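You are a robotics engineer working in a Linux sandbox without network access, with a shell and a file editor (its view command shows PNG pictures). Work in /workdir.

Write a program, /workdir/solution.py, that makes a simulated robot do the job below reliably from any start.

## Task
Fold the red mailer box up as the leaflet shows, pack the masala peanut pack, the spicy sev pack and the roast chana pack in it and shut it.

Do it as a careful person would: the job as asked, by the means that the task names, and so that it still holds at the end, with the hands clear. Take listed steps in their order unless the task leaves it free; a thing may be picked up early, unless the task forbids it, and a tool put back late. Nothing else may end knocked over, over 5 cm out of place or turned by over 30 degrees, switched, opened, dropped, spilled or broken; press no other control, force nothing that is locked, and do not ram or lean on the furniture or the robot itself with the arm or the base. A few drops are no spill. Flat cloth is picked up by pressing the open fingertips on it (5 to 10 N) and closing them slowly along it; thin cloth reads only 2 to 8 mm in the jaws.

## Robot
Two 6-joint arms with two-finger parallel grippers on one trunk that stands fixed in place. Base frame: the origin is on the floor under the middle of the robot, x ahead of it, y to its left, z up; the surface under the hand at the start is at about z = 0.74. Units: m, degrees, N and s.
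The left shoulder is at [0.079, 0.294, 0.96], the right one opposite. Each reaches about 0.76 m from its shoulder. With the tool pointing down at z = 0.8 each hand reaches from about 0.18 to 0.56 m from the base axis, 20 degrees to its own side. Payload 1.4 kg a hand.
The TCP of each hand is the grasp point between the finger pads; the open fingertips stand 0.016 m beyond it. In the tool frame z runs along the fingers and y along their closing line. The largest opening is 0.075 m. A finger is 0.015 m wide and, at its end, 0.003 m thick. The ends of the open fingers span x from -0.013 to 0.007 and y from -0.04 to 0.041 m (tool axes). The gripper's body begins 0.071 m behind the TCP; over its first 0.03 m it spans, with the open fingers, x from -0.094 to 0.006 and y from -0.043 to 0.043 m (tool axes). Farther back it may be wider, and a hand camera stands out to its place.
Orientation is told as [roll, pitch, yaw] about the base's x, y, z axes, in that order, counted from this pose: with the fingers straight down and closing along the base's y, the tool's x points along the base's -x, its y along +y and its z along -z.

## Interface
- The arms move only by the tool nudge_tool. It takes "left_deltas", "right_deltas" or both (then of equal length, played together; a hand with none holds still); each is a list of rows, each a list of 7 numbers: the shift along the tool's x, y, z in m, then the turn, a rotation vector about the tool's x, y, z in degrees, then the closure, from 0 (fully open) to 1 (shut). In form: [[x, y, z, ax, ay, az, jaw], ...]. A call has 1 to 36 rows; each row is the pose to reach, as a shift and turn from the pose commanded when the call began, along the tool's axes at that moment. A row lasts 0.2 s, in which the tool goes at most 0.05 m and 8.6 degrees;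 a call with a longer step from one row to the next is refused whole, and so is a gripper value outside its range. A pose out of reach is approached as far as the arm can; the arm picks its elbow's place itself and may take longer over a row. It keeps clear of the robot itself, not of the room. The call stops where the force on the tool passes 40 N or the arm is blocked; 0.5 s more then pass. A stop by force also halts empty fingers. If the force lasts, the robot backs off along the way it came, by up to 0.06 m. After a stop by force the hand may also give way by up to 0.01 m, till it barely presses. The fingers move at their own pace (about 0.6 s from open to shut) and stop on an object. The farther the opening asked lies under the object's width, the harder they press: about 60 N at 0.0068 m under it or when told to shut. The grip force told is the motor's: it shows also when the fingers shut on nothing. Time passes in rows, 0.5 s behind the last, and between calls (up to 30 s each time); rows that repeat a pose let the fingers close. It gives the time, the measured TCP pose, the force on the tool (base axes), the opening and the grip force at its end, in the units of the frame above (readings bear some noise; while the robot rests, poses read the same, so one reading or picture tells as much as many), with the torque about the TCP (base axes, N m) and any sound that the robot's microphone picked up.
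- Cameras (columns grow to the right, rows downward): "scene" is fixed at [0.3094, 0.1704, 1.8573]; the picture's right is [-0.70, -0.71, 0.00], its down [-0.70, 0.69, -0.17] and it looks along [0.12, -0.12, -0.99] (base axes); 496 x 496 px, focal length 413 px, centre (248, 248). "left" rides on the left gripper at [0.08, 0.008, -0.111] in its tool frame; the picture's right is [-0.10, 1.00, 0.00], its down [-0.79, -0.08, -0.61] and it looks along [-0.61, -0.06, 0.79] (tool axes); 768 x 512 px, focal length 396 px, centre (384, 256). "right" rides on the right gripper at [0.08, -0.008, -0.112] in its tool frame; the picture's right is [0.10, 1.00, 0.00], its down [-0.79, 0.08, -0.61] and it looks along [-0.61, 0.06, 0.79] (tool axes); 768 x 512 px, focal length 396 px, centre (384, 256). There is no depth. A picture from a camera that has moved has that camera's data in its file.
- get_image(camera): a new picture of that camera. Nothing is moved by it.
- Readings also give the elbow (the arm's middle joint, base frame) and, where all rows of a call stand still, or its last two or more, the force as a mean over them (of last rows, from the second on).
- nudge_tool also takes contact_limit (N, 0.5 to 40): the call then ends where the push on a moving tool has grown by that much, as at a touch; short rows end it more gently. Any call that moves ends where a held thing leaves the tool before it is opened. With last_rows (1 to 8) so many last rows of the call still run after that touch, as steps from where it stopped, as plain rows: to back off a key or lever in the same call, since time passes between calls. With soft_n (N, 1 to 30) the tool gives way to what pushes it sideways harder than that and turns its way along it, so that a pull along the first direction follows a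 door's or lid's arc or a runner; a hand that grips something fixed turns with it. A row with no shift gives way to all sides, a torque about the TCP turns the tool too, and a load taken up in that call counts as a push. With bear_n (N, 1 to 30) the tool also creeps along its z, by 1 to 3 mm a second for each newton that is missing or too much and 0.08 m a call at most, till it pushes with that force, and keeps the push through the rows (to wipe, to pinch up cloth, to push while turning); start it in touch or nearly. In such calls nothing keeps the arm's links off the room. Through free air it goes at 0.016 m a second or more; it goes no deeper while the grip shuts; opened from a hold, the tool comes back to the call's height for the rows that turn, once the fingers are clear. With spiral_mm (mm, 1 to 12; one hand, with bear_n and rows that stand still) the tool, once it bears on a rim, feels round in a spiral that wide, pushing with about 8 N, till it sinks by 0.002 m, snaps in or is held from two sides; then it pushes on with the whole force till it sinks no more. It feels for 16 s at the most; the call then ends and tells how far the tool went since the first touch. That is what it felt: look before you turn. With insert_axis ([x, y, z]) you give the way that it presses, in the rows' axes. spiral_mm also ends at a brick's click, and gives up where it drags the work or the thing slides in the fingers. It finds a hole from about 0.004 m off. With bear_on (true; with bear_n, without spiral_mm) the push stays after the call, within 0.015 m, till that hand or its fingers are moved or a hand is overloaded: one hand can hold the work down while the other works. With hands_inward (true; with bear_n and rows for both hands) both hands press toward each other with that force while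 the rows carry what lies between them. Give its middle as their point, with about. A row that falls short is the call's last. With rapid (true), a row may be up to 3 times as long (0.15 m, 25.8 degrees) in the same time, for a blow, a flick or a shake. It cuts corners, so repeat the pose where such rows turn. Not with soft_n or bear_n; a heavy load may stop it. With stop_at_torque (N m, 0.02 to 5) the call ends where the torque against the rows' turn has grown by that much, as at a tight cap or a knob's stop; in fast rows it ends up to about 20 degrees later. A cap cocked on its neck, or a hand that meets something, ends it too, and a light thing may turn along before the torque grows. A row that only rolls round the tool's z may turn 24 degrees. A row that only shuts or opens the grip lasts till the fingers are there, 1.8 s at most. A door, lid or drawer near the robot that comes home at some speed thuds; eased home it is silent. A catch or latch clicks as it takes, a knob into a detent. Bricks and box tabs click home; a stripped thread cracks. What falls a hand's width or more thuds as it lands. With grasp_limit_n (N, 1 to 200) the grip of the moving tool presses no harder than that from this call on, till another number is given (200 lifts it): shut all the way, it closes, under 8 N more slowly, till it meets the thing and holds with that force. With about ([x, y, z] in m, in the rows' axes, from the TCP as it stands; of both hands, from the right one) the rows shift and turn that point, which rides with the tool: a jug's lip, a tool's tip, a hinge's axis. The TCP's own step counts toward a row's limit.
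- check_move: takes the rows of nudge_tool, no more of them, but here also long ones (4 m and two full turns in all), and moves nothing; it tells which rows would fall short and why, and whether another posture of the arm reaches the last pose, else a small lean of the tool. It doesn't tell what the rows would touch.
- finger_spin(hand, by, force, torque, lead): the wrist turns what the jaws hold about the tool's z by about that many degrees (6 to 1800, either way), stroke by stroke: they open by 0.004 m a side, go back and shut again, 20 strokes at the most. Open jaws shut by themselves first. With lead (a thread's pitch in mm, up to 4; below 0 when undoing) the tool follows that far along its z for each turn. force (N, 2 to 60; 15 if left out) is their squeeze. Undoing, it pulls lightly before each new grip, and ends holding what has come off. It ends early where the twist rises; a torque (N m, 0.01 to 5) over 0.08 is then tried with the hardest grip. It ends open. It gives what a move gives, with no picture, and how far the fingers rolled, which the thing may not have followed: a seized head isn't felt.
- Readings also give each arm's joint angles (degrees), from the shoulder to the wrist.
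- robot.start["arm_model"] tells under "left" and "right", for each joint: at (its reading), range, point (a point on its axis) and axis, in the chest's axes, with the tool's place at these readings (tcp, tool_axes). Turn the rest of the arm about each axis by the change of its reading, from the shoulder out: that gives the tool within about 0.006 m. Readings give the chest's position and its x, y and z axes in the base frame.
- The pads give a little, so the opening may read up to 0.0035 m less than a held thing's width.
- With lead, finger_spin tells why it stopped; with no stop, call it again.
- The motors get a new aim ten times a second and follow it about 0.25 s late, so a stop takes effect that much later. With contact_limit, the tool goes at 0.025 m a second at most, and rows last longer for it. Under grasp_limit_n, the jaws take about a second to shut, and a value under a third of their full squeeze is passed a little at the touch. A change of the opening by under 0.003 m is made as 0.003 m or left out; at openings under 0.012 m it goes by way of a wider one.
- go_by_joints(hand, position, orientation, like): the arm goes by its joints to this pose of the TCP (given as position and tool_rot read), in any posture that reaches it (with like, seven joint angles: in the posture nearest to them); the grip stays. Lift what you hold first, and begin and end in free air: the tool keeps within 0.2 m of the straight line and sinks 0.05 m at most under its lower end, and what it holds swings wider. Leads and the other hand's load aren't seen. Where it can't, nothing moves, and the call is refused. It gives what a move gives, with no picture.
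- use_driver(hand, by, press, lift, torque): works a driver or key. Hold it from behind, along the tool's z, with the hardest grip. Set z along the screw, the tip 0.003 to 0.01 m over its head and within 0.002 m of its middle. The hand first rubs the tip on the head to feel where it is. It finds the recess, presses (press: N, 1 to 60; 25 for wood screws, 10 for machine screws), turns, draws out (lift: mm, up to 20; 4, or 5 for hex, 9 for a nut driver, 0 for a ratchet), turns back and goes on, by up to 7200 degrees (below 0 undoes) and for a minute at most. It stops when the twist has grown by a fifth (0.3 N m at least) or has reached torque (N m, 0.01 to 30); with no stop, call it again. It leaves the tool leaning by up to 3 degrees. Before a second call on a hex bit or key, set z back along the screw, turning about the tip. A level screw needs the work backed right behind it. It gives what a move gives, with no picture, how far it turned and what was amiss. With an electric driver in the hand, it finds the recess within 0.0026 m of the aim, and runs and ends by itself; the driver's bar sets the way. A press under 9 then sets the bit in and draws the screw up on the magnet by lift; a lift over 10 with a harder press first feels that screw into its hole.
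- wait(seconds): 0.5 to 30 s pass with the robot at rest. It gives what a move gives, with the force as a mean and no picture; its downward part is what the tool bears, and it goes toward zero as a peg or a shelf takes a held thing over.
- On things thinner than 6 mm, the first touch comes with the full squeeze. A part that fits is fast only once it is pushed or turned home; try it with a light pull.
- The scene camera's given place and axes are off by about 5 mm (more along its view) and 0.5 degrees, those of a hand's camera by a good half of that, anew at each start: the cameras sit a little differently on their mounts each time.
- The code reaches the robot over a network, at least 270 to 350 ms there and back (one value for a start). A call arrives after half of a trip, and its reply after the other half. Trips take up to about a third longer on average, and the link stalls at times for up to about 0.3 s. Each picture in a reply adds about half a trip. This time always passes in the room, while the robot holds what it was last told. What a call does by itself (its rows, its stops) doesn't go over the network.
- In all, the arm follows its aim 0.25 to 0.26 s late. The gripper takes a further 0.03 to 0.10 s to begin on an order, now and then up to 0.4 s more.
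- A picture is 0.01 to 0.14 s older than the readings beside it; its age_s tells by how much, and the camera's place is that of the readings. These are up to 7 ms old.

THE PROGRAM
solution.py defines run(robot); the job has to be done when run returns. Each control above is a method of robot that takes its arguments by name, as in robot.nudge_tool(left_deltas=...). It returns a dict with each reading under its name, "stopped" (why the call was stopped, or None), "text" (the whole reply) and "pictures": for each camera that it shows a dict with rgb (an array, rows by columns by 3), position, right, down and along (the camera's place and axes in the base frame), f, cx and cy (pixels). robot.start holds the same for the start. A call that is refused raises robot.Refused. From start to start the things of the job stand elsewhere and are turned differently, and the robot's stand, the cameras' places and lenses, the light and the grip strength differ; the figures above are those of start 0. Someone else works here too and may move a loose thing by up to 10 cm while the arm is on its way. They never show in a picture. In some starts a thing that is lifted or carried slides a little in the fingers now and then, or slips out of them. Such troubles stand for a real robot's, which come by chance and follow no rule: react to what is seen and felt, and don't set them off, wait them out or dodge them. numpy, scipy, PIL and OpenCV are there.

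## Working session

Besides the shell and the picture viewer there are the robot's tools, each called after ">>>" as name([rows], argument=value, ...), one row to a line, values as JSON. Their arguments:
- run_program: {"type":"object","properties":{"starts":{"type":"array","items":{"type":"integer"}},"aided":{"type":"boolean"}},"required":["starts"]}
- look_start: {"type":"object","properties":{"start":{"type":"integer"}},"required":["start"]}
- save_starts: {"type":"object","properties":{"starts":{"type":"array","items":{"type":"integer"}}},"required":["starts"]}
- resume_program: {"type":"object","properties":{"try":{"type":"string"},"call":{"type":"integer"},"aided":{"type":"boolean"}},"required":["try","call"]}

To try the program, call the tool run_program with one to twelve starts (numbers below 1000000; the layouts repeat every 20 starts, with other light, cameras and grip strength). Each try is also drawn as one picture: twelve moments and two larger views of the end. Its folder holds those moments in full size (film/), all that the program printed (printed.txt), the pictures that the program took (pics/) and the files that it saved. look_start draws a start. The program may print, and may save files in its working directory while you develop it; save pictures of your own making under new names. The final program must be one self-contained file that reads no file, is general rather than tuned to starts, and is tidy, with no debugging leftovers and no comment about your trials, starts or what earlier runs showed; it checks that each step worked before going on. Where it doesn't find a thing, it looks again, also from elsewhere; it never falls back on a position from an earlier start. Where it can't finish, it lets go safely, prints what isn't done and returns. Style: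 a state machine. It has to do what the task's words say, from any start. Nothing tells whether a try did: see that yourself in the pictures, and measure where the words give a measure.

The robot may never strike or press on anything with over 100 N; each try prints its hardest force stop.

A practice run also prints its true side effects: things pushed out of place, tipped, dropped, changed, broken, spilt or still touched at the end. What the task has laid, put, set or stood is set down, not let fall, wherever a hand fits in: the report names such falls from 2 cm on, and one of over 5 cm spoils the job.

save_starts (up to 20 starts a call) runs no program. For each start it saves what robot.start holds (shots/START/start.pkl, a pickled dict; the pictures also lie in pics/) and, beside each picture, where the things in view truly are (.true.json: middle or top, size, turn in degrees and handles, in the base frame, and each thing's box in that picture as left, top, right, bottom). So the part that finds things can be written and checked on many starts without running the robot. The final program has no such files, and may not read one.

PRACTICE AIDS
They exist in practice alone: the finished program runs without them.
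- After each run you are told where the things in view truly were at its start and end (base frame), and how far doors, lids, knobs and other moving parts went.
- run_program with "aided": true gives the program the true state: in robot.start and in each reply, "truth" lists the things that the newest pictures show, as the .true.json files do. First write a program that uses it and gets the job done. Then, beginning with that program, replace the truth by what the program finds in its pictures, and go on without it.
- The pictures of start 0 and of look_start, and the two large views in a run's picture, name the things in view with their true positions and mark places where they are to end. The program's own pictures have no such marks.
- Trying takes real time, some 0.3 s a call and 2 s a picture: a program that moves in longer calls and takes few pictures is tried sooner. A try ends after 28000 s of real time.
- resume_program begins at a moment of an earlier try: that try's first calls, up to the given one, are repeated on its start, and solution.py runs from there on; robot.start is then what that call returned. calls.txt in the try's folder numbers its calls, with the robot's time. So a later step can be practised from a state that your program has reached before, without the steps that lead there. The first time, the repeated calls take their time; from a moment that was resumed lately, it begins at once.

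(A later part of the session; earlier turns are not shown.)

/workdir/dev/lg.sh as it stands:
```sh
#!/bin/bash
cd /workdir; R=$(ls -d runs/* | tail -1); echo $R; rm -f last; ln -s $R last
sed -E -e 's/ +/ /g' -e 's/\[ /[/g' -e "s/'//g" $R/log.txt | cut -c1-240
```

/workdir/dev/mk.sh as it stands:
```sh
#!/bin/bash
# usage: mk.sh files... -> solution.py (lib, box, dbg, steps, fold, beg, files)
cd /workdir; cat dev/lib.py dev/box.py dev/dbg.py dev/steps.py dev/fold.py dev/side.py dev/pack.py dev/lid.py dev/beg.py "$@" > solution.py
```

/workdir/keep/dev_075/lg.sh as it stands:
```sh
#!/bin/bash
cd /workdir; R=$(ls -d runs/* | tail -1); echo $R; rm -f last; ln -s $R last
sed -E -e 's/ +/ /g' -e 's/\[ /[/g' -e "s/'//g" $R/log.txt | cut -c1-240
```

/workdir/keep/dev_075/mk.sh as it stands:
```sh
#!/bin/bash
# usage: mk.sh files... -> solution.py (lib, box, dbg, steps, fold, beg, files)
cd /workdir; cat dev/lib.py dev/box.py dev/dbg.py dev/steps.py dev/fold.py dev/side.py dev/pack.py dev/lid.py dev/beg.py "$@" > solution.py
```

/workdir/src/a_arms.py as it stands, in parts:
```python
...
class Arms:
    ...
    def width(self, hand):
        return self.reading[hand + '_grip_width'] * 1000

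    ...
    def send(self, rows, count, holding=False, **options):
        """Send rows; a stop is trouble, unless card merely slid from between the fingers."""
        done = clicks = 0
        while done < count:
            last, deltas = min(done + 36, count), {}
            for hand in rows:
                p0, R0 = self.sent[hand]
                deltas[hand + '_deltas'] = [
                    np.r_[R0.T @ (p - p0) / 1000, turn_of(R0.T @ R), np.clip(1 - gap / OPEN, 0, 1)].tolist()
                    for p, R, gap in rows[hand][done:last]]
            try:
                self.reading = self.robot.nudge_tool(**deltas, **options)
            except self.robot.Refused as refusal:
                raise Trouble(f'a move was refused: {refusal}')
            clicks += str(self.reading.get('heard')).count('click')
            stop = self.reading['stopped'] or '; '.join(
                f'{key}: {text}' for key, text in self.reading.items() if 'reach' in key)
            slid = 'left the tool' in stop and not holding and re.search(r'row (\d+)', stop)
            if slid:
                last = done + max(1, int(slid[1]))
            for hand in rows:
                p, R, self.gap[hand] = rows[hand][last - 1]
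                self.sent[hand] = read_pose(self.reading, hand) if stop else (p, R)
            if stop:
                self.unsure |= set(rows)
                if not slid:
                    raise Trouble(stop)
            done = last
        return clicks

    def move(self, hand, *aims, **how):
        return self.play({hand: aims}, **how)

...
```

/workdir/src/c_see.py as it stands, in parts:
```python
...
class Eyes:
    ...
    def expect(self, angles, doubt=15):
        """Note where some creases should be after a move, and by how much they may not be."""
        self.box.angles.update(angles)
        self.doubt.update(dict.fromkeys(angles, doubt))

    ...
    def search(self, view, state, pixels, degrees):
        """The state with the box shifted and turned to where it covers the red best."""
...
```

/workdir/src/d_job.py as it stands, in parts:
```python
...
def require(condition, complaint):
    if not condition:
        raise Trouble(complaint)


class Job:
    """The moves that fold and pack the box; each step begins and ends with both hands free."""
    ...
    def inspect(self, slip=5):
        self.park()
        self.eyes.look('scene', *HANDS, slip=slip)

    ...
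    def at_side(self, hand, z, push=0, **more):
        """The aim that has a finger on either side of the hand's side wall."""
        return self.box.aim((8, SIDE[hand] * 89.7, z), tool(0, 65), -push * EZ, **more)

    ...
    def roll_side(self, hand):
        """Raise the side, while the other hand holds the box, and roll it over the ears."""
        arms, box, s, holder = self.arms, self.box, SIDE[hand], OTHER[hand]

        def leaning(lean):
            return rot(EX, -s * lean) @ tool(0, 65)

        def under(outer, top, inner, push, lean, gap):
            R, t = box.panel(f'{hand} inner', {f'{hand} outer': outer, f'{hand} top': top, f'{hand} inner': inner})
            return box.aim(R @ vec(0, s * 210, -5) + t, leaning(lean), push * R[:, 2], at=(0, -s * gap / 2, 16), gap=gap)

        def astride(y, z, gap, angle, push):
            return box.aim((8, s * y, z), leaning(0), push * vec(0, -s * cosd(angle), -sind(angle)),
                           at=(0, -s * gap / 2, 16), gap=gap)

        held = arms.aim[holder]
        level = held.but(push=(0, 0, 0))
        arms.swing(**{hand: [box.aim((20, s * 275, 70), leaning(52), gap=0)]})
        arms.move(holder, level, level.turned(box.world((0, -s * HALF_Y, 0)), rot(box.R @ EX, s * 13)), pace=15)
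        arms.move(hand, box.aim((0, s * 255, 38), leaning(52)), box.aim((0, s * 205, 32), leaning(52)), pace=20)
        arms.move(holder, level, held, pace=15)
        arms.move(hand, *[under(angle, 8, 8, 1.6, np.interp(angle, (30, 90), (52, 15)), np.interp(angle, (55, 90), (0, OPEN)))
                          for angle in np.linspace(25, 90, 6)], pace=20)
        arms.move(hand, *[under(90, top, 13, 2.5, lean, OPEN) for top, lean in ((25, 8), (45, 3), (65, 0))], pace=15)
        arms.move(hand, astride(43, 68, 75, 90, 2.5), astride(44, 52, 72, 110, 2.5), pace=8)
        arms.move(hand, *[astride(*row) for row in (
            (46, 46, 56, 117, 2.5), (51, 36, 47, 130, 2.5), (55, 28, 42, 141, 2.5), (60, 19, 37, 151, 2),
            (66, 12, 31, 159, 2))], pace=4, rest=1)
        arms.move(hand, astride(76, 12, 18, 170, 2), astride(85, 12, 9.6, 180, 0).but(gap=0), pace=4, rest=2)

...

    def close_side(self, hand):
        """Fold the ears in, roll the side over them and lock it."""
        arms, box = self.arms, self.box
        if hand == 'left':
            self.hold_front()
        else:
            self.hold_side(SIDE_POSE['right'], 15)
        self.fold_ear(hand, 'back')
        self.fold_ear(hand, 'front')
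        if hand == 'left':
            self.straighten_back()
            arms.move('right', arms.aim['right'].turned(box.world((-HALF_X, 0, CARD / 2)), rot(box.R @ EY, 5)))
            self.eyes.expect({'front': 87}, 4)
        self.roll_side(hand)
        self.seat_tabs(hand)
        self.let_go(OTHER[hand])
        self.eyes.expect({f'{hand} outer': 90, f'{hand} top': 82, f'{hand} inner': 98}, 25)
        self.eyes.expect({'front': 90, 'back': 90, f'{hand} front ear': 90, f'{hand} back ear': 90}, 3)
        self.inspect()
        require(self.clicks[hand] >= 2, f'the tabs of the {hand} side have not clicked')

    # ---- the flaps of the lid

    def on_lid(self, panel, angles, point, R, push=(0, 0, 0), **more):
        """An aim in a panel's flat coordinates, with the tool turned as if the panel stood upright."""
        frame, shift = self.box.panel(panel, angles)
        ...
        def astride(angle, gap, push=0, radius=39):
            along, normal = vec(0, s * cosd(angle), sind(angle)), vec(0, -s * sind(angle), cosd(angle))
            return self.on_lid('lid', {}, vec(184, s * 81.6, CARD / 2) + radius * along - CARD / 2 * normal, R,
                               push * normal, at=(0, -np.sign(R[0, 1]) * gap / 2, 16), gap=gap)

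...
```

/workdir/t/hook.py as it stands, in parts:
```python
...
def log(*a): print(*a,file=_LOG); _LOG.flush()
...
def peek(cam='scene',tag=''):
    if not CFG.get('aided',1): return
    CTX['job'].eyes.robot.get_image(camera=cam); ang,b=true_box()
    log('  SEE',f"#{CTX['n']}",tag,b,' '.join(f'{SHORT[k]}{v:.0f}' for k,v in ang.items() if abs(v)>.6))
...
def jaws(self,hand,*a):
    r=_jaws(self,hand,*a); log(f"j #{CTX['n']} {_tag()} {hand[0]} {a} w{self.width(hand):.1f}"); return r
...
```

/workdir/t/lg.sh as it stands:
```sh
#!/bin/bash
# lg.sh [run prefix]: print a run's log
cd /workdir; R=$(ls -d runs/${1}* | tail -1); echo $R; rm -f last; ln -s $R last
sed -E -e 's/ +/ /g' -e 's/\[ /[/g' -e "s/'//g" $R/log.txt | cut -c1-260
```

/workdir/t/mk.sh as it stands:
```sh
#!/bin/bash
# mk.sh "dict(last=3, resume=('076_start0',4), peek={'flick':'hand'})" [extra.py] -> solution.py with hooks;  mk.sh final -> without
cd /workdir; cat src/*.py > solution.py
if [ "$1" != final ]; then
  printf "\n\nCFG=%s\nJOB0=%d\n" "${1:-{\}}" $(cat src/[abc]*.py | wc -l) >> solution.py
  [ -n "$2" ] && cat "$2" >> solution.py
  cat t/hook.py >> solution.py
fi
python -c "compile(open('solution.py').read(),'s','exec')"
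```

>>> resume_program(try="080_start0", call=136, aided=true)

```text
start 0: the program ran to its end; ended at 702 s after 239 calls; force stops 0; side effects: none; picture: runs/081_start0/film.png
truly, at the start (base frame, m): red mailer box middle [0.424, 0.196, 0.741], turned -102.0 degrees; masala peanut pack middle [0.352, -0.226, 0.757], turned -77.0 degrees; red mailer box inside top [0.427, 0.195, 0.743], turned -102.0 degrees; spicy sev pack middle [0.426, -0.205, 0.757], turned -74.0 degrees; roast chana pack middle [0.499, -0.184, 0.757], turned -71.0 degrees; red mailer box front wall middle [0.337, 0.214, 0.741], turned to 0.0 degrees (shut 90.0, open 0.0); red mailer box right front ear middle [0.314, 0.101, 0.741], turned to -0.0 degrees (shut 90.0, open 0.0); red mailer box right outer wall middle [0.398, 0.072, 0.741], turned to -0.0 degrees (shut 90.0, open 0.0); red mailer box left front ear middle [0.361, 0.326, 0.741], turned to -0.0 degrees (shut 90.0, open 0.0); red mailer box right wall top middle [0.391, 0.037, 0.741], turned to 0.0 degrees (shut 90.0, open 0.0); red mailer box back wall middle [0.511, 0.178, 0.741], turned to -0.0 degrees (shut 90.0, open 0.0); red mailer box left outer wall middle [0.449, 0.319, 0.741], turned to -0.0 degrees (shut 90.0, open 0.0); red mailer box right back ear middle [0.486, 0.065, 0.741], turned to 0.0 degrees (shut 90.0, open 0.0); red mailer box right inner wall middle [0.384, 0.003, 0.741], turned to 0.0 degrees (shut 90.0, open 0.0); red mailer box left wall top middle [0.456, 0.354, 0.741], turned to 0.0 degrees (shut 90.0, open 0.0); red mailer box left back ear middle [0.533, 0.291, 0.741], turned to 0.0 degrees (shut 90.0, open 0.0)
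truly, at the end (base frame, m): red mailer box middle [0.421, 0.072, 0.741], turned -70.0 degrees; pack tray middle [0.426, -0.205, 0.747], turned -74.0 degrees; red mailer box right wall top middle [0.451, -0.013, 0.807], turned to 81.0 degrees (shut 90.0, open 0.0); red mailer box right outer wall middle [0.452, -0.016, 0.774], turned to 89.6 degrees (shut 90.0, open 0.0); red mailer box right inner wall middle [0.45, -0.009, 0.776], turned to 98.3 degrees (shut 90.0, open 0.0); red mailer box left wall top middle [0.39, 0.157, 0.807], turned to 81.6 degrees (shut 90.0, open 0.0); red mailer box front wall middle [0.367, 0.053, 0.774], turned to 89.2 degrees (shut 90.0, open 0.0); red mailer box tuck flap middle [0.37, 0.054, 0.773], turned to 88.4 degrees (shut 90.0, open 0.0); red mailer box left outer wall middle [0.389, 0.16, 0.774], turned to 89.6 degrees (shut 90.0, open 0.0); red mailer box left inner wall middle [0.391, 0.153, 0.776], turned to 97.7 degrees (shut 90.0, open 0.0); red mailer box left lid wing middle [0.394, 0.15, 0.78], turned to 89.1 degrees (shut 90.0, open 0.0); red mailer box lid middle [0.421, 0.072, 0.804], turned to 91.2 degrees (shut 90.0, open 0.0); red mailer box back wall middle [0.473, 0.091, 0.774], turned to 91.1 degrees (shut 90.0, open 0.0)
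truly, parts that move: red mailer box front wall turns from 90 (shut) to 0 (open) degrees: 0 at the start, 0 to 89.8 on the way, 89.2 at the end; red mailer box right front ear turns from 90 (shut) to 0 (open) degrees: -0 at the start, -37.6 to 163.8 on the way, 89.5 at the end; red mailer box right outer wall turns from 90 (shut) to 0 (open) degrees: -0 at the start, -0 to 90.4 on the way, 89.6 at the end; red mailer box left front ear turns from 90 (shut) to 0 (open) degrees: -0 at the start, -37.6 to 161.2 on the way, 89.5 at the end; red mailer box right wall top turns from 90 (shut) to 0 (open) degrees: 0 at the start, 0 to 98.6 on the way, 81 at the end; red mailer box back wall turns from 90 (shut) to 0 (open) degrees: -0 at the start, -0 to 159.4 on the way, 91.1 at the end; red mailer box left outer wall turns from 90 (shut) to 0 (open) degrees: -0 at the start, -0 to 90.4 on the way, 89.6 at the end; red mailer box right back ear turns from 90 (shut) to 0 (open) degrees: 0 at the start, -72.9 to 172 on the way, 89.5 at the end
The box is folded, packed and shut.
```

```bash
cd /workdir; t/lg.sh | grep -v "^s " | grep -v -e fold_ear:37 -e "^j.*seat_tabs" -e "^m.*hold_" -e let_go -e straighten
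```

```text
runs/081_start0
== 6 close the left side #136 t253 real91
L #138 hover:88/hold_front:338 s 0.95 [405 192 12] d[-1.1 3. 0.3] Rfe-22(-26)~4
j #140 hold_front:340/close_side:438 r (0, 30) w2.4
L #148 fold_ear:380/close_side:441 ls 0.90 [403 191 12] d[-1.8 2.4 1.1] front82 Lbe82(85)~19 Rfe-22(-26)~4
L #155 fold_ear:380/close_side:442 ls 0.90 [403 191 12] d[-1.8 2.5 1.1] Lfe85(83)~29 Lbe82(85)~15 Rfe-22(-26)~4
m #159 close_side:445 r at[-58 -60 31] e[-3 -5 -4] w2
m #161 roll_side:411/close_side:447 r at[-54 -63 47] e[1 1 4] w2
m #162 roll_side:412/close_side:447 l at[-1 206 29] e[-1 1 -3] w0
m #163 roll_side:413/close_side:447 r at[-58 -60 31] e[-2 -5 -4] w2
m #164 roll_side:414/close_side:447 l at[0 83 118] e[0 -3 0] w75
m #165 roll_side:416/close_side:447 l at[-1 44 85] e[-1 -1 0] w75
m #166 roll_side:417/close_side:447 l at[0 48 51] e[-8 4 -1] w72
 SEE #167 roll_side:417/close_side:447 [407. 185. 10. 0.] Lt92 Lo90 Li28 Lfe90 Rfe-27 Lbe90 front87 Ro1 back84 Lw1 Rt1
m #168 roll_side:418/close_side:447 l at[9 63 15] e[1 -3 3] w31
m #169 roll_side:421/close_side:447 l at[9 81 15] e[1 -4 3] w8
 SEE #170 roll_side:421/close_side:447 [407. 186. 11. 0.] Lo90 Li105 Lfe90 Lbe90 Lt76 Rfe-27 front87 Ro1 back86 Rt1 Lw1
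m #171 seat_tabs:425/close_side:448 l at[9 86 15] e[1 -4 3] w8
 ! 179 seat_tabs:430/close_side:448 {heard: click, click}
m #182 seat_tabs:432/close_side:448 l at[7 90 108] e[-1 0 -2] w30
L #189 inspect:80/close_side:452 slr 0.93 [407 191 12] d[-0.3 4.6 0.5] Lo88 Lt81~9 Li110(99)~10 Rfe-22~4
== 7 close the right side #189 t351 real264
L #191 hover:88/hold_side:350 s 0.95 [408 190 11] d[1.2 3.5 0.3] Lt81~9 Li110(99)~10 Rfe-22~4
j #193 hold_side:352/close_side:440 l (0, 40) w8.7
L #196 carry:118/hold_side:353 sr 0.94 [375 188 -3] d[-0.4 2.5 1.1] Lt81~9 Li110(99)~10 Rfe-25(-27)
L #204 fold_ear:380/close_side:441 rs 0.94 [373 190 -3] d[0.3 3.7 0.9] Lt81~8 Li110(99)~10 Rbe77~26
L #211 fold_ear:380/close_side:442 rs 0.93 [374 190 -3] d[0.6 4. 0.9] Lt80~7 Li110(99)~10 Rfe83~29 Rbe73~24
m #213 roll_side:411/close_side:447 l at[10 94 25] e[-2 0 -1] w9
m #214 roll_side:412/close_side:447 r at[-2 -205 32] e[-2 0 0] w0
m #215 roll_side:413/close_side:447 l at[8 88 23] e[-3 0 -2] w9
m #216 roll_side:414/close_side:447 r at[0 -81 124] e[0 5 6] w75
m #217 roll_side:416/close_side:447 r at[-1 -42 86] e[-1 3 1] w75
m #218 roll_side:417/close_side:447 r at[1 -48 53] e[-7 -4 1] w72
 SEE #219 roll_side:417/close_side:447 [375. 188. -4. 0.] Li99 Lo90 Rt99 Ri20 Lbe90 Lt81 Ro88 Rfe89 Rbe89 front88 back88
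m #220 roll_side:418/close_side:447 r at[8 -66 15] e[0 0 3] w31
m #221 roll_side:421/close_side:447 r at[8 -84 16] e[0 1 4] w8
 SEE #222 roll_side:421/close_side:447 [375. 189. -4. 0.] Li99 Lo90 Ro90 Ri112 Lbe90 Lt81 Rfe90 Rbe90 Rt68 back88 front88
m #223 seat_tabs:425/close_side:448 r at[8 -89 16] e[0 1 4] w8
 ! 235 seat_tabs:430/close_side:448 {heard: click, click}
m #237 seat_tabs:432/close_side:448 r at[8 -91 105] e[0 -2 -5] w30
L #244 inspect:80/close_side:452 slr 0.91 [376 192 -3] d[1.3 2.8 1.3] Lt80~5 Li113(98)~5 Ro87 Rt87~10 Ri103~10
== 8 fold the right wing #244 t448 real428
L #246 hover:88/hold_side:350 s 0.96 [377 191 -3] d[1.7 2.2 1. ] Lt80~5 Li113(98)~5 Rt87(81)~7 Ri103(99)~7
j #248 hold_side:352/fold_right_wing:511 l (0, 40) w8.7
L #251 carry:118/hold_side:353 sr 0.94 [416 143 -19] d[2.7 1.3 0.9] Lt80~5 Li113(99)~5 Rt86(81)~5 Ri103(99)~5
m #254 wring:466/fold_wing:485 r at[93 -111 117] e[-2 -1 2] w52
j #255 wring:467/fold_wing:485 r (0, 30) w2.3
m #256 wring:468/fold_wing:485 r at[77 -100 134] e[-1 0 5] w2
j #257 wring:469/fold_wing:485 r (22,) w22.3
m #258 wring:470/fold_wing:485 r at[48 -131 155] e[1 2 1] w22
m #259 fold_wing:486/fold_right_wing:512 r at[72 -162 133] e[-1 0 1] w50
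m #260 fold_wing:489/fold_right_wing:512 r at[76 -133 130] e[-1 -1 1] w50
m #261 fold_wing:490/fold_right_wing:512 r at[90 -46 124] e[2 -2 3] w12
m #262 fold_wing:493/fold_right_wing:512 r at[57 -153 144] e[0 2 -2] w70
m #264 carry:116/fold_right_wing:514 l at[-38 -4 26] e[1 1 1] w9
L #266 carry:118/fold_right_wing:514 sr 0.95 [412 71 27] d[3.1 4. 0.6] lid-40 Lt80~5 Li113(99)~5 Rw88 Rt86(81) Ri103(98)~4
L #273 inspect:80/fold_right_wing:516 slr 0.94 [412 72 27] d[2.7 4.6 0.6] Lt80(82)~4 Li113(98)~4 Rt86(81) Ri103(98)
== 9 fold the left wing and the tuck flap #273 t505 real512
L #275 hover:88/steady_box:528 s 0.91 [412 72 27] d[2.8 4.6 0.7] Lt80(82)~4 Li113(98)~4 Rt86(81)
m #276 steady_box:529/fold_left_flaps:534 r at[15 -90 72] e[0 0 8] w0
m #277 lean:104/steady_box:530 r at[14 -93 67] e[-1 -3 -4] w0
m #279 wring:466/fold_wing:485 l at[98 112 112] e[1 2 -2] w52
j #280 wring:467/fold_wing:485 l (0, 30) w2.1
m #281 wring:468/fold_wing:485 l at[80 100 133] e[0 0 5] w2
j #282 wring:469/fold_wing:485 l (22,) w22.3
m #283 wring:470/fold_wing:485 l at[51 131 155] e[2 -2 1] w22
m #284 fold_wing:486/fold_left_flaps:536 l at[73 161 131] e[-2 0 -1] w50
m #285 fold_wing:489/fold_left_flaps:536 l at[81 133 126] e[1 1 -3] w50
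m #286 fold_wing:490/fold_left_flaps:536 l at[98 52 131] e[8 8 11] w10
m #287 fold_wing:493/fold_left_flaps:536 l at[58 154 146] e[-1 -1 0] w70
L #290 fold_left_flaps:538 ls 0.92 [414 72 25] d[2.8 5. 0.1] lid-39 Lw91(83)~19 Lt80 Li113(98) Rt86(81)
m #292 wring:466/fold_tuck:506 l at[143 55 166] e[1 1 -3] w52
j #293 wring:467/fold_tuck:506 l (0, 30) w2.3
m #294 wring:468/fold_tuck:506 l at[103 52 186] e[0 -2 4] w2
j #295 wring:469/fold_tuck:506 l (22,) w22.3
m #296 wring:470/fold_tuck:506 l at[96 100 202] e[1 -1 0] w22
m #297 lift:101/fold_left_flaps:541 r at[13 -92 108] e[-1 1 -4] w0
L #301 inspect:80/fold_left_flaps:542 slr 0.92 [416 72 24] d[2.8 4.3 1.3] lid-32 tuck48 Lw83 Li111(98) Rt86(81)
== 10 pack the masala peanut pack #301 t566 real593
m #308 pick:574/pack:610 r at[-174 -246 11] e[1 -1 1] w64
j #309 pick:575/pack:610 r (0, 16) w41.3
m #310 pick:577/pack:610 r at[-178 -245 117] e[-3 1 -3] w41
L #312 hover:88/stow:585 s 0.78 [416 72 24] d[2.6 4.5 1. ] Li111(98) Rt86(81)
m #313 stow:587/pack:611 r at[-3 33 10] e[-6 0 3] w41
j #314 stow:589/pack:611 r (48.300000000000004,) w48.2
m #315 stow:590/pack:611 r at[-28 33 123] e[2 0 -2] w48
== 11 pack the spicy sev pack #317 t594 real624
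m #324 pick:574/pack:610 r at[-96 -255 11] e[1 -1 3] w64
j #325 pick:575/pack:610 r (0, 16) w40.9
m #326 pick:577/pack:610 r at[-99 -255 113] e[-2 0 -5] w41
L #328 hover:88/stow:585 s 0.81 [417 74 24] d[4.1 4.8 1.1] Li111(98) Rt86(81)
m #329 stow:587/pack:611 r at[-1 -33 9] e[-4 0 2] w41
j #330 stow:589/pack:611 r (47.9,) w47.9
m #331 stow:590/pack:611 r at[-27 -33 123] e[3 0 -2] w48
== 12 pack the roast chana pack #333 t621 real651
L #335 hover:88/make_room:595 s 0.78 [417 74 24] d[3.5 4. 1. ] Li111(98) Rt86(81)
m #336 make_room:596/pack:608 r at[4 1 10] e[1 1 4] w0
m #337 make_room:597/pack:608 r at[5 1 10] e[2 1 3] w44
m #338 make_room:598/pack:608 r at[-28 0 123] e[2 0 -2] w44
m #345 pick:574/pack:610 r at[-21 -268 14] e[1 -1 4] w64
j #346 pick:575/pack:610 r (0, 16) w40.9
m #347 pick:577/pack:610 r at[-25 -266 114] e[-3 1 -6] w41
L #349 hover:88/stow:585 s 0.73 [418 73 24] d[2.8 5.2 1. ] Li111(98) Rt86(81)
m #350 stow:587/pack:611 r at[-1 0 10] e[-4 0 3] w41
j #351 stow:589/pack:611 r (47.9,) w47.9
m #352 stow:590/pack:611 r at[-28 1 124] e[2 1 -1] w48
== 13 shut the lid #354 t660 real688
L #358 inspect:80/shut:631 slr 0.90 [418 73 24] d[2.6 5.1 1.5] Li112(98)
L #360 hover:88/steady_box:528 s 0.87 [418 73 24] d[2.9 5.3 1.3] 
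m #361 steady_box:529/shut:632 r at[15 -91 72] e[0 -1 8] w0
m #362 lean:104/steady_box:530 r at[13 -94 68] e[-2 -3 -4] w0
m #364 shut:636 l at[124 11 203] e[0 1 -2] w60
m #365 shut:637 l at[-40 11 156] e[-3 1 -2] w60
m #366 shut:638 l at[-47 12 97] e[-4 2 3] w60
m #367 shut:639 l at[-43 13 77] e[8 3 7] w60
m #368 shut:640 l at[-3 14 70] e[5 4 -1] w75
m #369 shut:641 l at[-5 16 67] e[3 6 -1] w75
m #370 shut:642 l at[-4 11 147] e[0 1 -3] w75
m #371 lift:101/shut:643 r at[13 -94 109] e[-1 0 -4] w0
L #375 inspect:80/shut:645 slr 0.81 [422 76 21] d[0.7 3.7 0.5] lid87(91) tuck90 Lw83(89) Li111(98) Rt86(81)
END
t701 real746 calls375 off [-0.8 0.2 -0.3 1.1 -0.6 2.4] [0.8 -0.1 -0.3 -1.1 0.4 -3.6]
```

```bash
cd /workdir; mkdir -p keep/src_081; cp src/*.py keep/src_081/
cat > /tmp/x.py <<'E'
def seat_tabs(self, hand):
    arms=self.arms
    arms.move(hand, self.at_side(hand, 12, 2)); peek(hand,'mid')
    arms.jaws(hand,15); peek(hand,'open')
    arms.jaws(hand,0); peek(hand,'shut')
    for k in range(3):
        arms.jaws(hand,15); peek(hand,'open')
        arms.move(hand, self.at_side(hand, 20))
        arms.jaws(hand,0); peek(hand,'shut')
        arms.move(hand, self.at_side(hand, 20, 18),pace=15); peek(hand,'push')
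        arms.jaws(hand,15); peek(hand,'slid')
        arms.move(hand, self.at_side(hand, 14),pace=15)
    raise StopIteration
Job.seat_tabs=seat_tabs
E
t/mk.sh "dict(last=7,tries=1,resume=('081_start0',7))" /tmp/x.py
```

```text
(no output)
```

>>> resume_program(try="081_start0", call=189, aided=true)

```text
start 0: the program ran to its end; ended at 432 s after 45 calls; force stops 1, the hardest at 40 N; side effects: gift is still touched; gift left side is still touched; gift left inner is still touched; picture: runs/082_start0/film.png
truly, at the start (base frame, m): red mailer box middle [0.424, 0.196, 0.741], turned -102.0 degrees; masala peanut pack middle [0.352, -0.226, 0.757], turned -77.0 degrees; red mailer box inside top [0.427, 0.195, 0.743], turned -102.0 degrees; spicy sev pack middle [0.426, -0.205, 0.757], turned -74.0 degrees; roast chana pack middle [0.499, -0.184, 0.757], turned -71.0 degrees; red mailer box front wall middle [0.337, 0.214, 0.741], turned to 0.0 degrees (shut 90.0, open 0.0); red mailer box right front ear middle [0.314, 0.101, 0.741], turned to -0.0 degrees (shut 90.0, open 0.0); red mailer box right outer wall middle [0.398, 0.072, 0.741], turned to -0.0 degrees (shut 90.0, open 0.0); red mailer box left front ear middle [0.361, 0.326, 0.741], turned to -0.0 degrees (shut 90.0, open 0.0); red mailer box right wall top middle [0.391, 0.037, 0.741], turned to 0.0 degrees (shut 90.0, open 0.0); red mailer box back wall middle [0.511, 0.178, 0.741], turned to -0.0 degrees (shut 90.0, open 0.0); red mailer box left outer wall middle [0.449, 0.319, 0.741], turned to -0.0 degrees (shut 90.0, open 0.0); red mailer box right back ear middle [0.486, 0.065, 0.741], turned to 0.0 degrees (shut 90.0, open 0.0); red mailer box right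 inner wall middle [0.384, 0.003, 0.741], turned to 0.0 degrees (shut 90.0, open 0.0); red mailer box left wall top middle [0.456, 0.354, 0.741], turned to 0.0 degrees (shut 90.0, open 0.0); red mailer box left back ear middle [0.533, 0.291, 0.741], turned to 0.0 degrees (shut 90.0, open 0.0)
truly, at the end (base frame, m): red mailer box middle [0.379, 0.188, 0.742], turned -93.0 degrees; masala peanut pack middle [0.352, -0.226, 0.757], turned -77.0 degrees; red mailer box inside top [0.383, 0.188, 0.744], turned -93.0 degrees; spicy sev pack middle [0.426, -0.205, 0.757], turned -74.0 degrees; roast chana pack middle [0.499, -0.184, 0.757], turned -71.0 degrees; red mailer box left inner wall middle [0.383, 0.275, 0.776], turned to 98.8 degrees (shut 90.0, open 0.0); red mailer box left outer wall middle [0.384, 0.281, 0.775], turned to 89.9 degrees (shut 90.0, open 0.0); red mailer box right outer wall middle [0.373, 0.094, 0.775], turned to 89.6 degrees (shut 90.0, open 0.0); red mailer box right inner wall middle [0.373, 0.102, 0.776], turned to 97.4 degrees (shut 90.0, open 0.0); red mailer box right front ear middle [0.341, 0.1, 0.773], turned to 89.5 degrees (shut 90.0, open 0.0); red mailer box left back ear middle [0.415, 0.276, 0.774], turned to 89.5 degrees (shut 90.0, open 0.0); red mailer box left wall top middle [0.383, 0.278, 0.808], turned to 81.6 degrees (shut 90.0, open 0.0); red mailer box left front ear middle [0.352, 0.28, 0.773], turned to 89.5 degrees (shut 90.0, open 0.0); red mailer box right wall top middle [0.373, 0.098, 0.808], turned to 81.9 degrees (shut 90.0, open 0.0); red mailer box front wall middle [0.321, 0.191, 0.774], turned to 89.0 degrees (shut 90.0, open 0.0); red mailer box back wall middle [0.435, 0.185, 0.775], turned to 88.9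 degrees (shut 90.0, open 0.0)
truly, parts that move: red mailer box front wall turns from 90 (shut) to 0 (open) degrees: 0 at the start, 0 to 89 on the way, 89 at the end; red mailer box right front ear turns from 90 (shut) to 0 (open) degrees: -0 at the start, -27.3 to 163.7 on the way, 89.5 at the end; red mailer box right outer wall turns from 90 (shut) to 0 (open) degrees: -0 at the start, -0 to 90.4 on the way, 89.6 at the end; red mailer box left front ear turns from 90 (shut) to 0 (open) degrees: -0 at the start, -26.1 to 161.2 on the way, 89.5 at the end; red mailer box right wall top turns from 90 (shut) to 0 (open) degrees: 0 at the start, 0 to 98.7 on the way, 81.9 at the end; red mailer box back wall turns from 90 (shut) to 0 (open) degrees: -0 at the start, -0 to 92.4 on the way, 88.9 at the end; red mailer box left outer wall turns from 90 (shut) to 0 (open) degrees: -0 at the start, -0 to 90.4 on the way, 89.9 at the end; red mailer box right back ear turns from 90 (shut) to 0 (open) degrees: 0 at the start, -40.2 to 172 on the way, 89.5 at the end
Could not close the right side: stopped in row 1 (right hand): the force on the tool passed its limit at 40 N (the readings are from after the stop); the commanded pose is now the measured one
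Not done: close the right side, fold the right wing, fold the left wing and the tuck flap, pack the masala peanut pack, pack the spicy sev pack, pack the roast chana pack, shut the lid
```

```bash
cd /workdir; t/lg.sh | grep -v "^s " | sed -n '/roll_side:421/,$p' | sed -E 's/ (Li|Lo|Lbe|Lt|Rfe|Rbe|Lfe|back|front|Lw|Rw)-?[0-9]+//g'
```

```text
m #220 roll_side:421/close_side:447 r at[6 -84 14] e[-2 1 2] w9
m #221 close_side:448 r at[6 -90 14] e[-2 0 2] w9
 SEE #222 mid [376. 189. -3. 0.] Ro90 Ri102 Rt78
j #223 close_side:448 r (15,) w14.7
 SEE #224 open [376. 189. -3. 0.] Ro90 Ri100 Rt80
 ! 225 close_side:448 {heard: click, click}
j #225 close_side:448 r (0,) w8.5
 SEE #226 shut [376. 188. -3. 0.] Ro90 Ri99 Rt81
j #227 close_side:448 r (15,) w15.4
 SEE #228 open [376. 188. -3. 0.] Ro90 Ri98 Rt81
m #229 close_side:448 r at[5 -92 14] e[-3 -3 -6] w16
j #230 close_side:448 r (0,) w8.5
 SEE #231 shut [376. 188. -3. 0.] Ro90 Ri99 Rt82
m #232 close_side:448 r at[2 -93 10] e[-6 -3 -10] w8
 SEE #233 push [376. 188. -3. 0.] Ro90 Ri99 Rt82
 ! 234 close_side:448 {stopped: stopped in row 1 (right hand): the force on the tool passed its limit at 40 N (the readings are from after the stop); the commanded pose is now the measured one, stops so far: 1, the hardest at 40 N, stopped in row 1 (right hand
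 TROUBLE stopped in row 1 (right hand): the force on the tool passed its limit at 40 N (the readings are from after the stop); the commanded pose is now the measured one
END
t432 real369 calls234 off [-0.8 0.3 -0.4 1. -0.4 2.4] [0.8 -0. -0.3 -0.9 0.5 -3.5]
```

```bash
cd /workdir; python - <<'E'
p='src/d_job.py'; s=open(p).read()
a=s.index("    def seat_tabs("); b=s.index("    def close_side(")
s=s[:a]+'''    def seat_tabs(self, hand):
        """Squeeze the foot of the side again and again, till both tabs have clicked into their slots."""
        arms = self.arms
        clicks = arms.move(hand, self.at_side(hand, 10, 2))
        for squeezes in range(14):
            if squeezes >= 5 and squeezes % 2:
                clicks += arms.move(hand, self.at_side(hand, 10, 7), pace=12)
            clicks += arms.jaws(hand, 15)
            if clicks >= 2 or arms.width(hand) > 18:
                break
            if squeezes >= 5 and squeezes % 2:
                clicks += arms.move(hand, self.at_side(hand, 16), pace=12)
            clicks += arms.jaws(hand, 0)
        self.clicks[hand] += clicks
        arms.jaws(hand, max(30, arms.width(hand) + 20))
        arms.move(hand, self.at_side(hand, 14), self.at_side(hand, 110))

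'''+s[b:]
s=s.replace("(66, 12, 31, 159, 2))], pace=4, rest=1)","(66, 11, 31, 159, 2))], pace=4, rest=1)").replace("astride(76, 12, 18, 170, 2), astride(85, 12, 9.6, 180, 0)","astride(76, 10, 18, 170, 2), astride(85, 10, 9.6, 180, 0)")
s=s.replace("""        self.eyes.expect({f'{hand} outer': 90, f'{hand} top': 82, f'{hand} inner': 98}, 25)
        self.eyes.expect({'front': 90, 'back': 90, f'{hand} front ear': 90, f'{hand} back ear': 90}, 3)
        self.inspect()
        require(self.clicks[hand] >= 2, f'the tabs of the {hand} side have not clicked')
""","""        require(self.clicks[hand] >= 2, f'the tabs of the {hand} side have not clicked')
        self.eyes.expect({f'{hand} outer': 90, f'{hand} top': 82, f'{hand} inner': 98,
                          f'{hand} front ear': 90, f'{hand} back ear': 90}, 0.5)
        self.eyes.expect({'front': 89, 'back': 89}, 1.5)
        self.inspect()
""")
open(p,'w').write(s)
E
cat > t/sum.py <<'E'
"""sum.py N [M]: short summary of the logs of runs N..M"""
import sys,glob,re
lo=int(sys.argv[1]); hi=int(sys.argv[2]) if len(sys.argv)>2 else 999
for d in sorted(glob.glob('/workdir/runs/*')):
    n=int(d.split('/')[-1][:3])
    if not lo<=n<=hi: continue
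    print('#####',d.split('/')[-1]); st=''; cl=0
    try: lines=open(d+'/log.txt').read().split('\n')
    except OSError: continue
    for l in lines:
        l=re.sub(r' +',' ',l).replace('[ ','[').replace("'",'')
        if l.startswith('=='): st=l.split(' t')[0] if 0 else re.sub(r'== (\d+) .* (#\d+).*',r'<\1 \2>',l); print(st,end=' '); continue
        show=False
        if l.startswith('L'):
            m=re.search(r' [slr]+((?: \d\.\d\d)+)',l); ms=[float(x) for x in m[1].split()] if m else [0]
            dd=re.search(r'd\[([^\]]*)\]',l); e=[abs(float(x)) for x in dd[1].split()] if dd else [0,0,0]
            bad=[x for x in re.findall(r'(\w+?)(-?\d+)\((-?\d+)\)',l) if abs(int(x[1])-int(x[2]))>(14 if x[0][-1]=='e' else 7)]
            show=len(ms)>1 or ms[-1]<0.65 or max(e[:2])>7 or e[2]>3 or bad
        elif l.startswith(' !'): show='click' not in l and 'left the tool' not in l; l=l[:170]
        elif l[:2] in('m ','s '):
            e=[abs(int(x)) for x in re.search(r' e\[([^\]]*)\]',l)[1].split()]; show=max(e)>(22 if l[0]=='m' else 12)
        elif l.startswith('j') or l.startswith(' SEE'): show=False
        else: show=bool(l.strip())
        if show: print('\n '+l[:200],end='\n')
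    print()
E
t/mk.sh "dict()"
```

```text
(no output)
```

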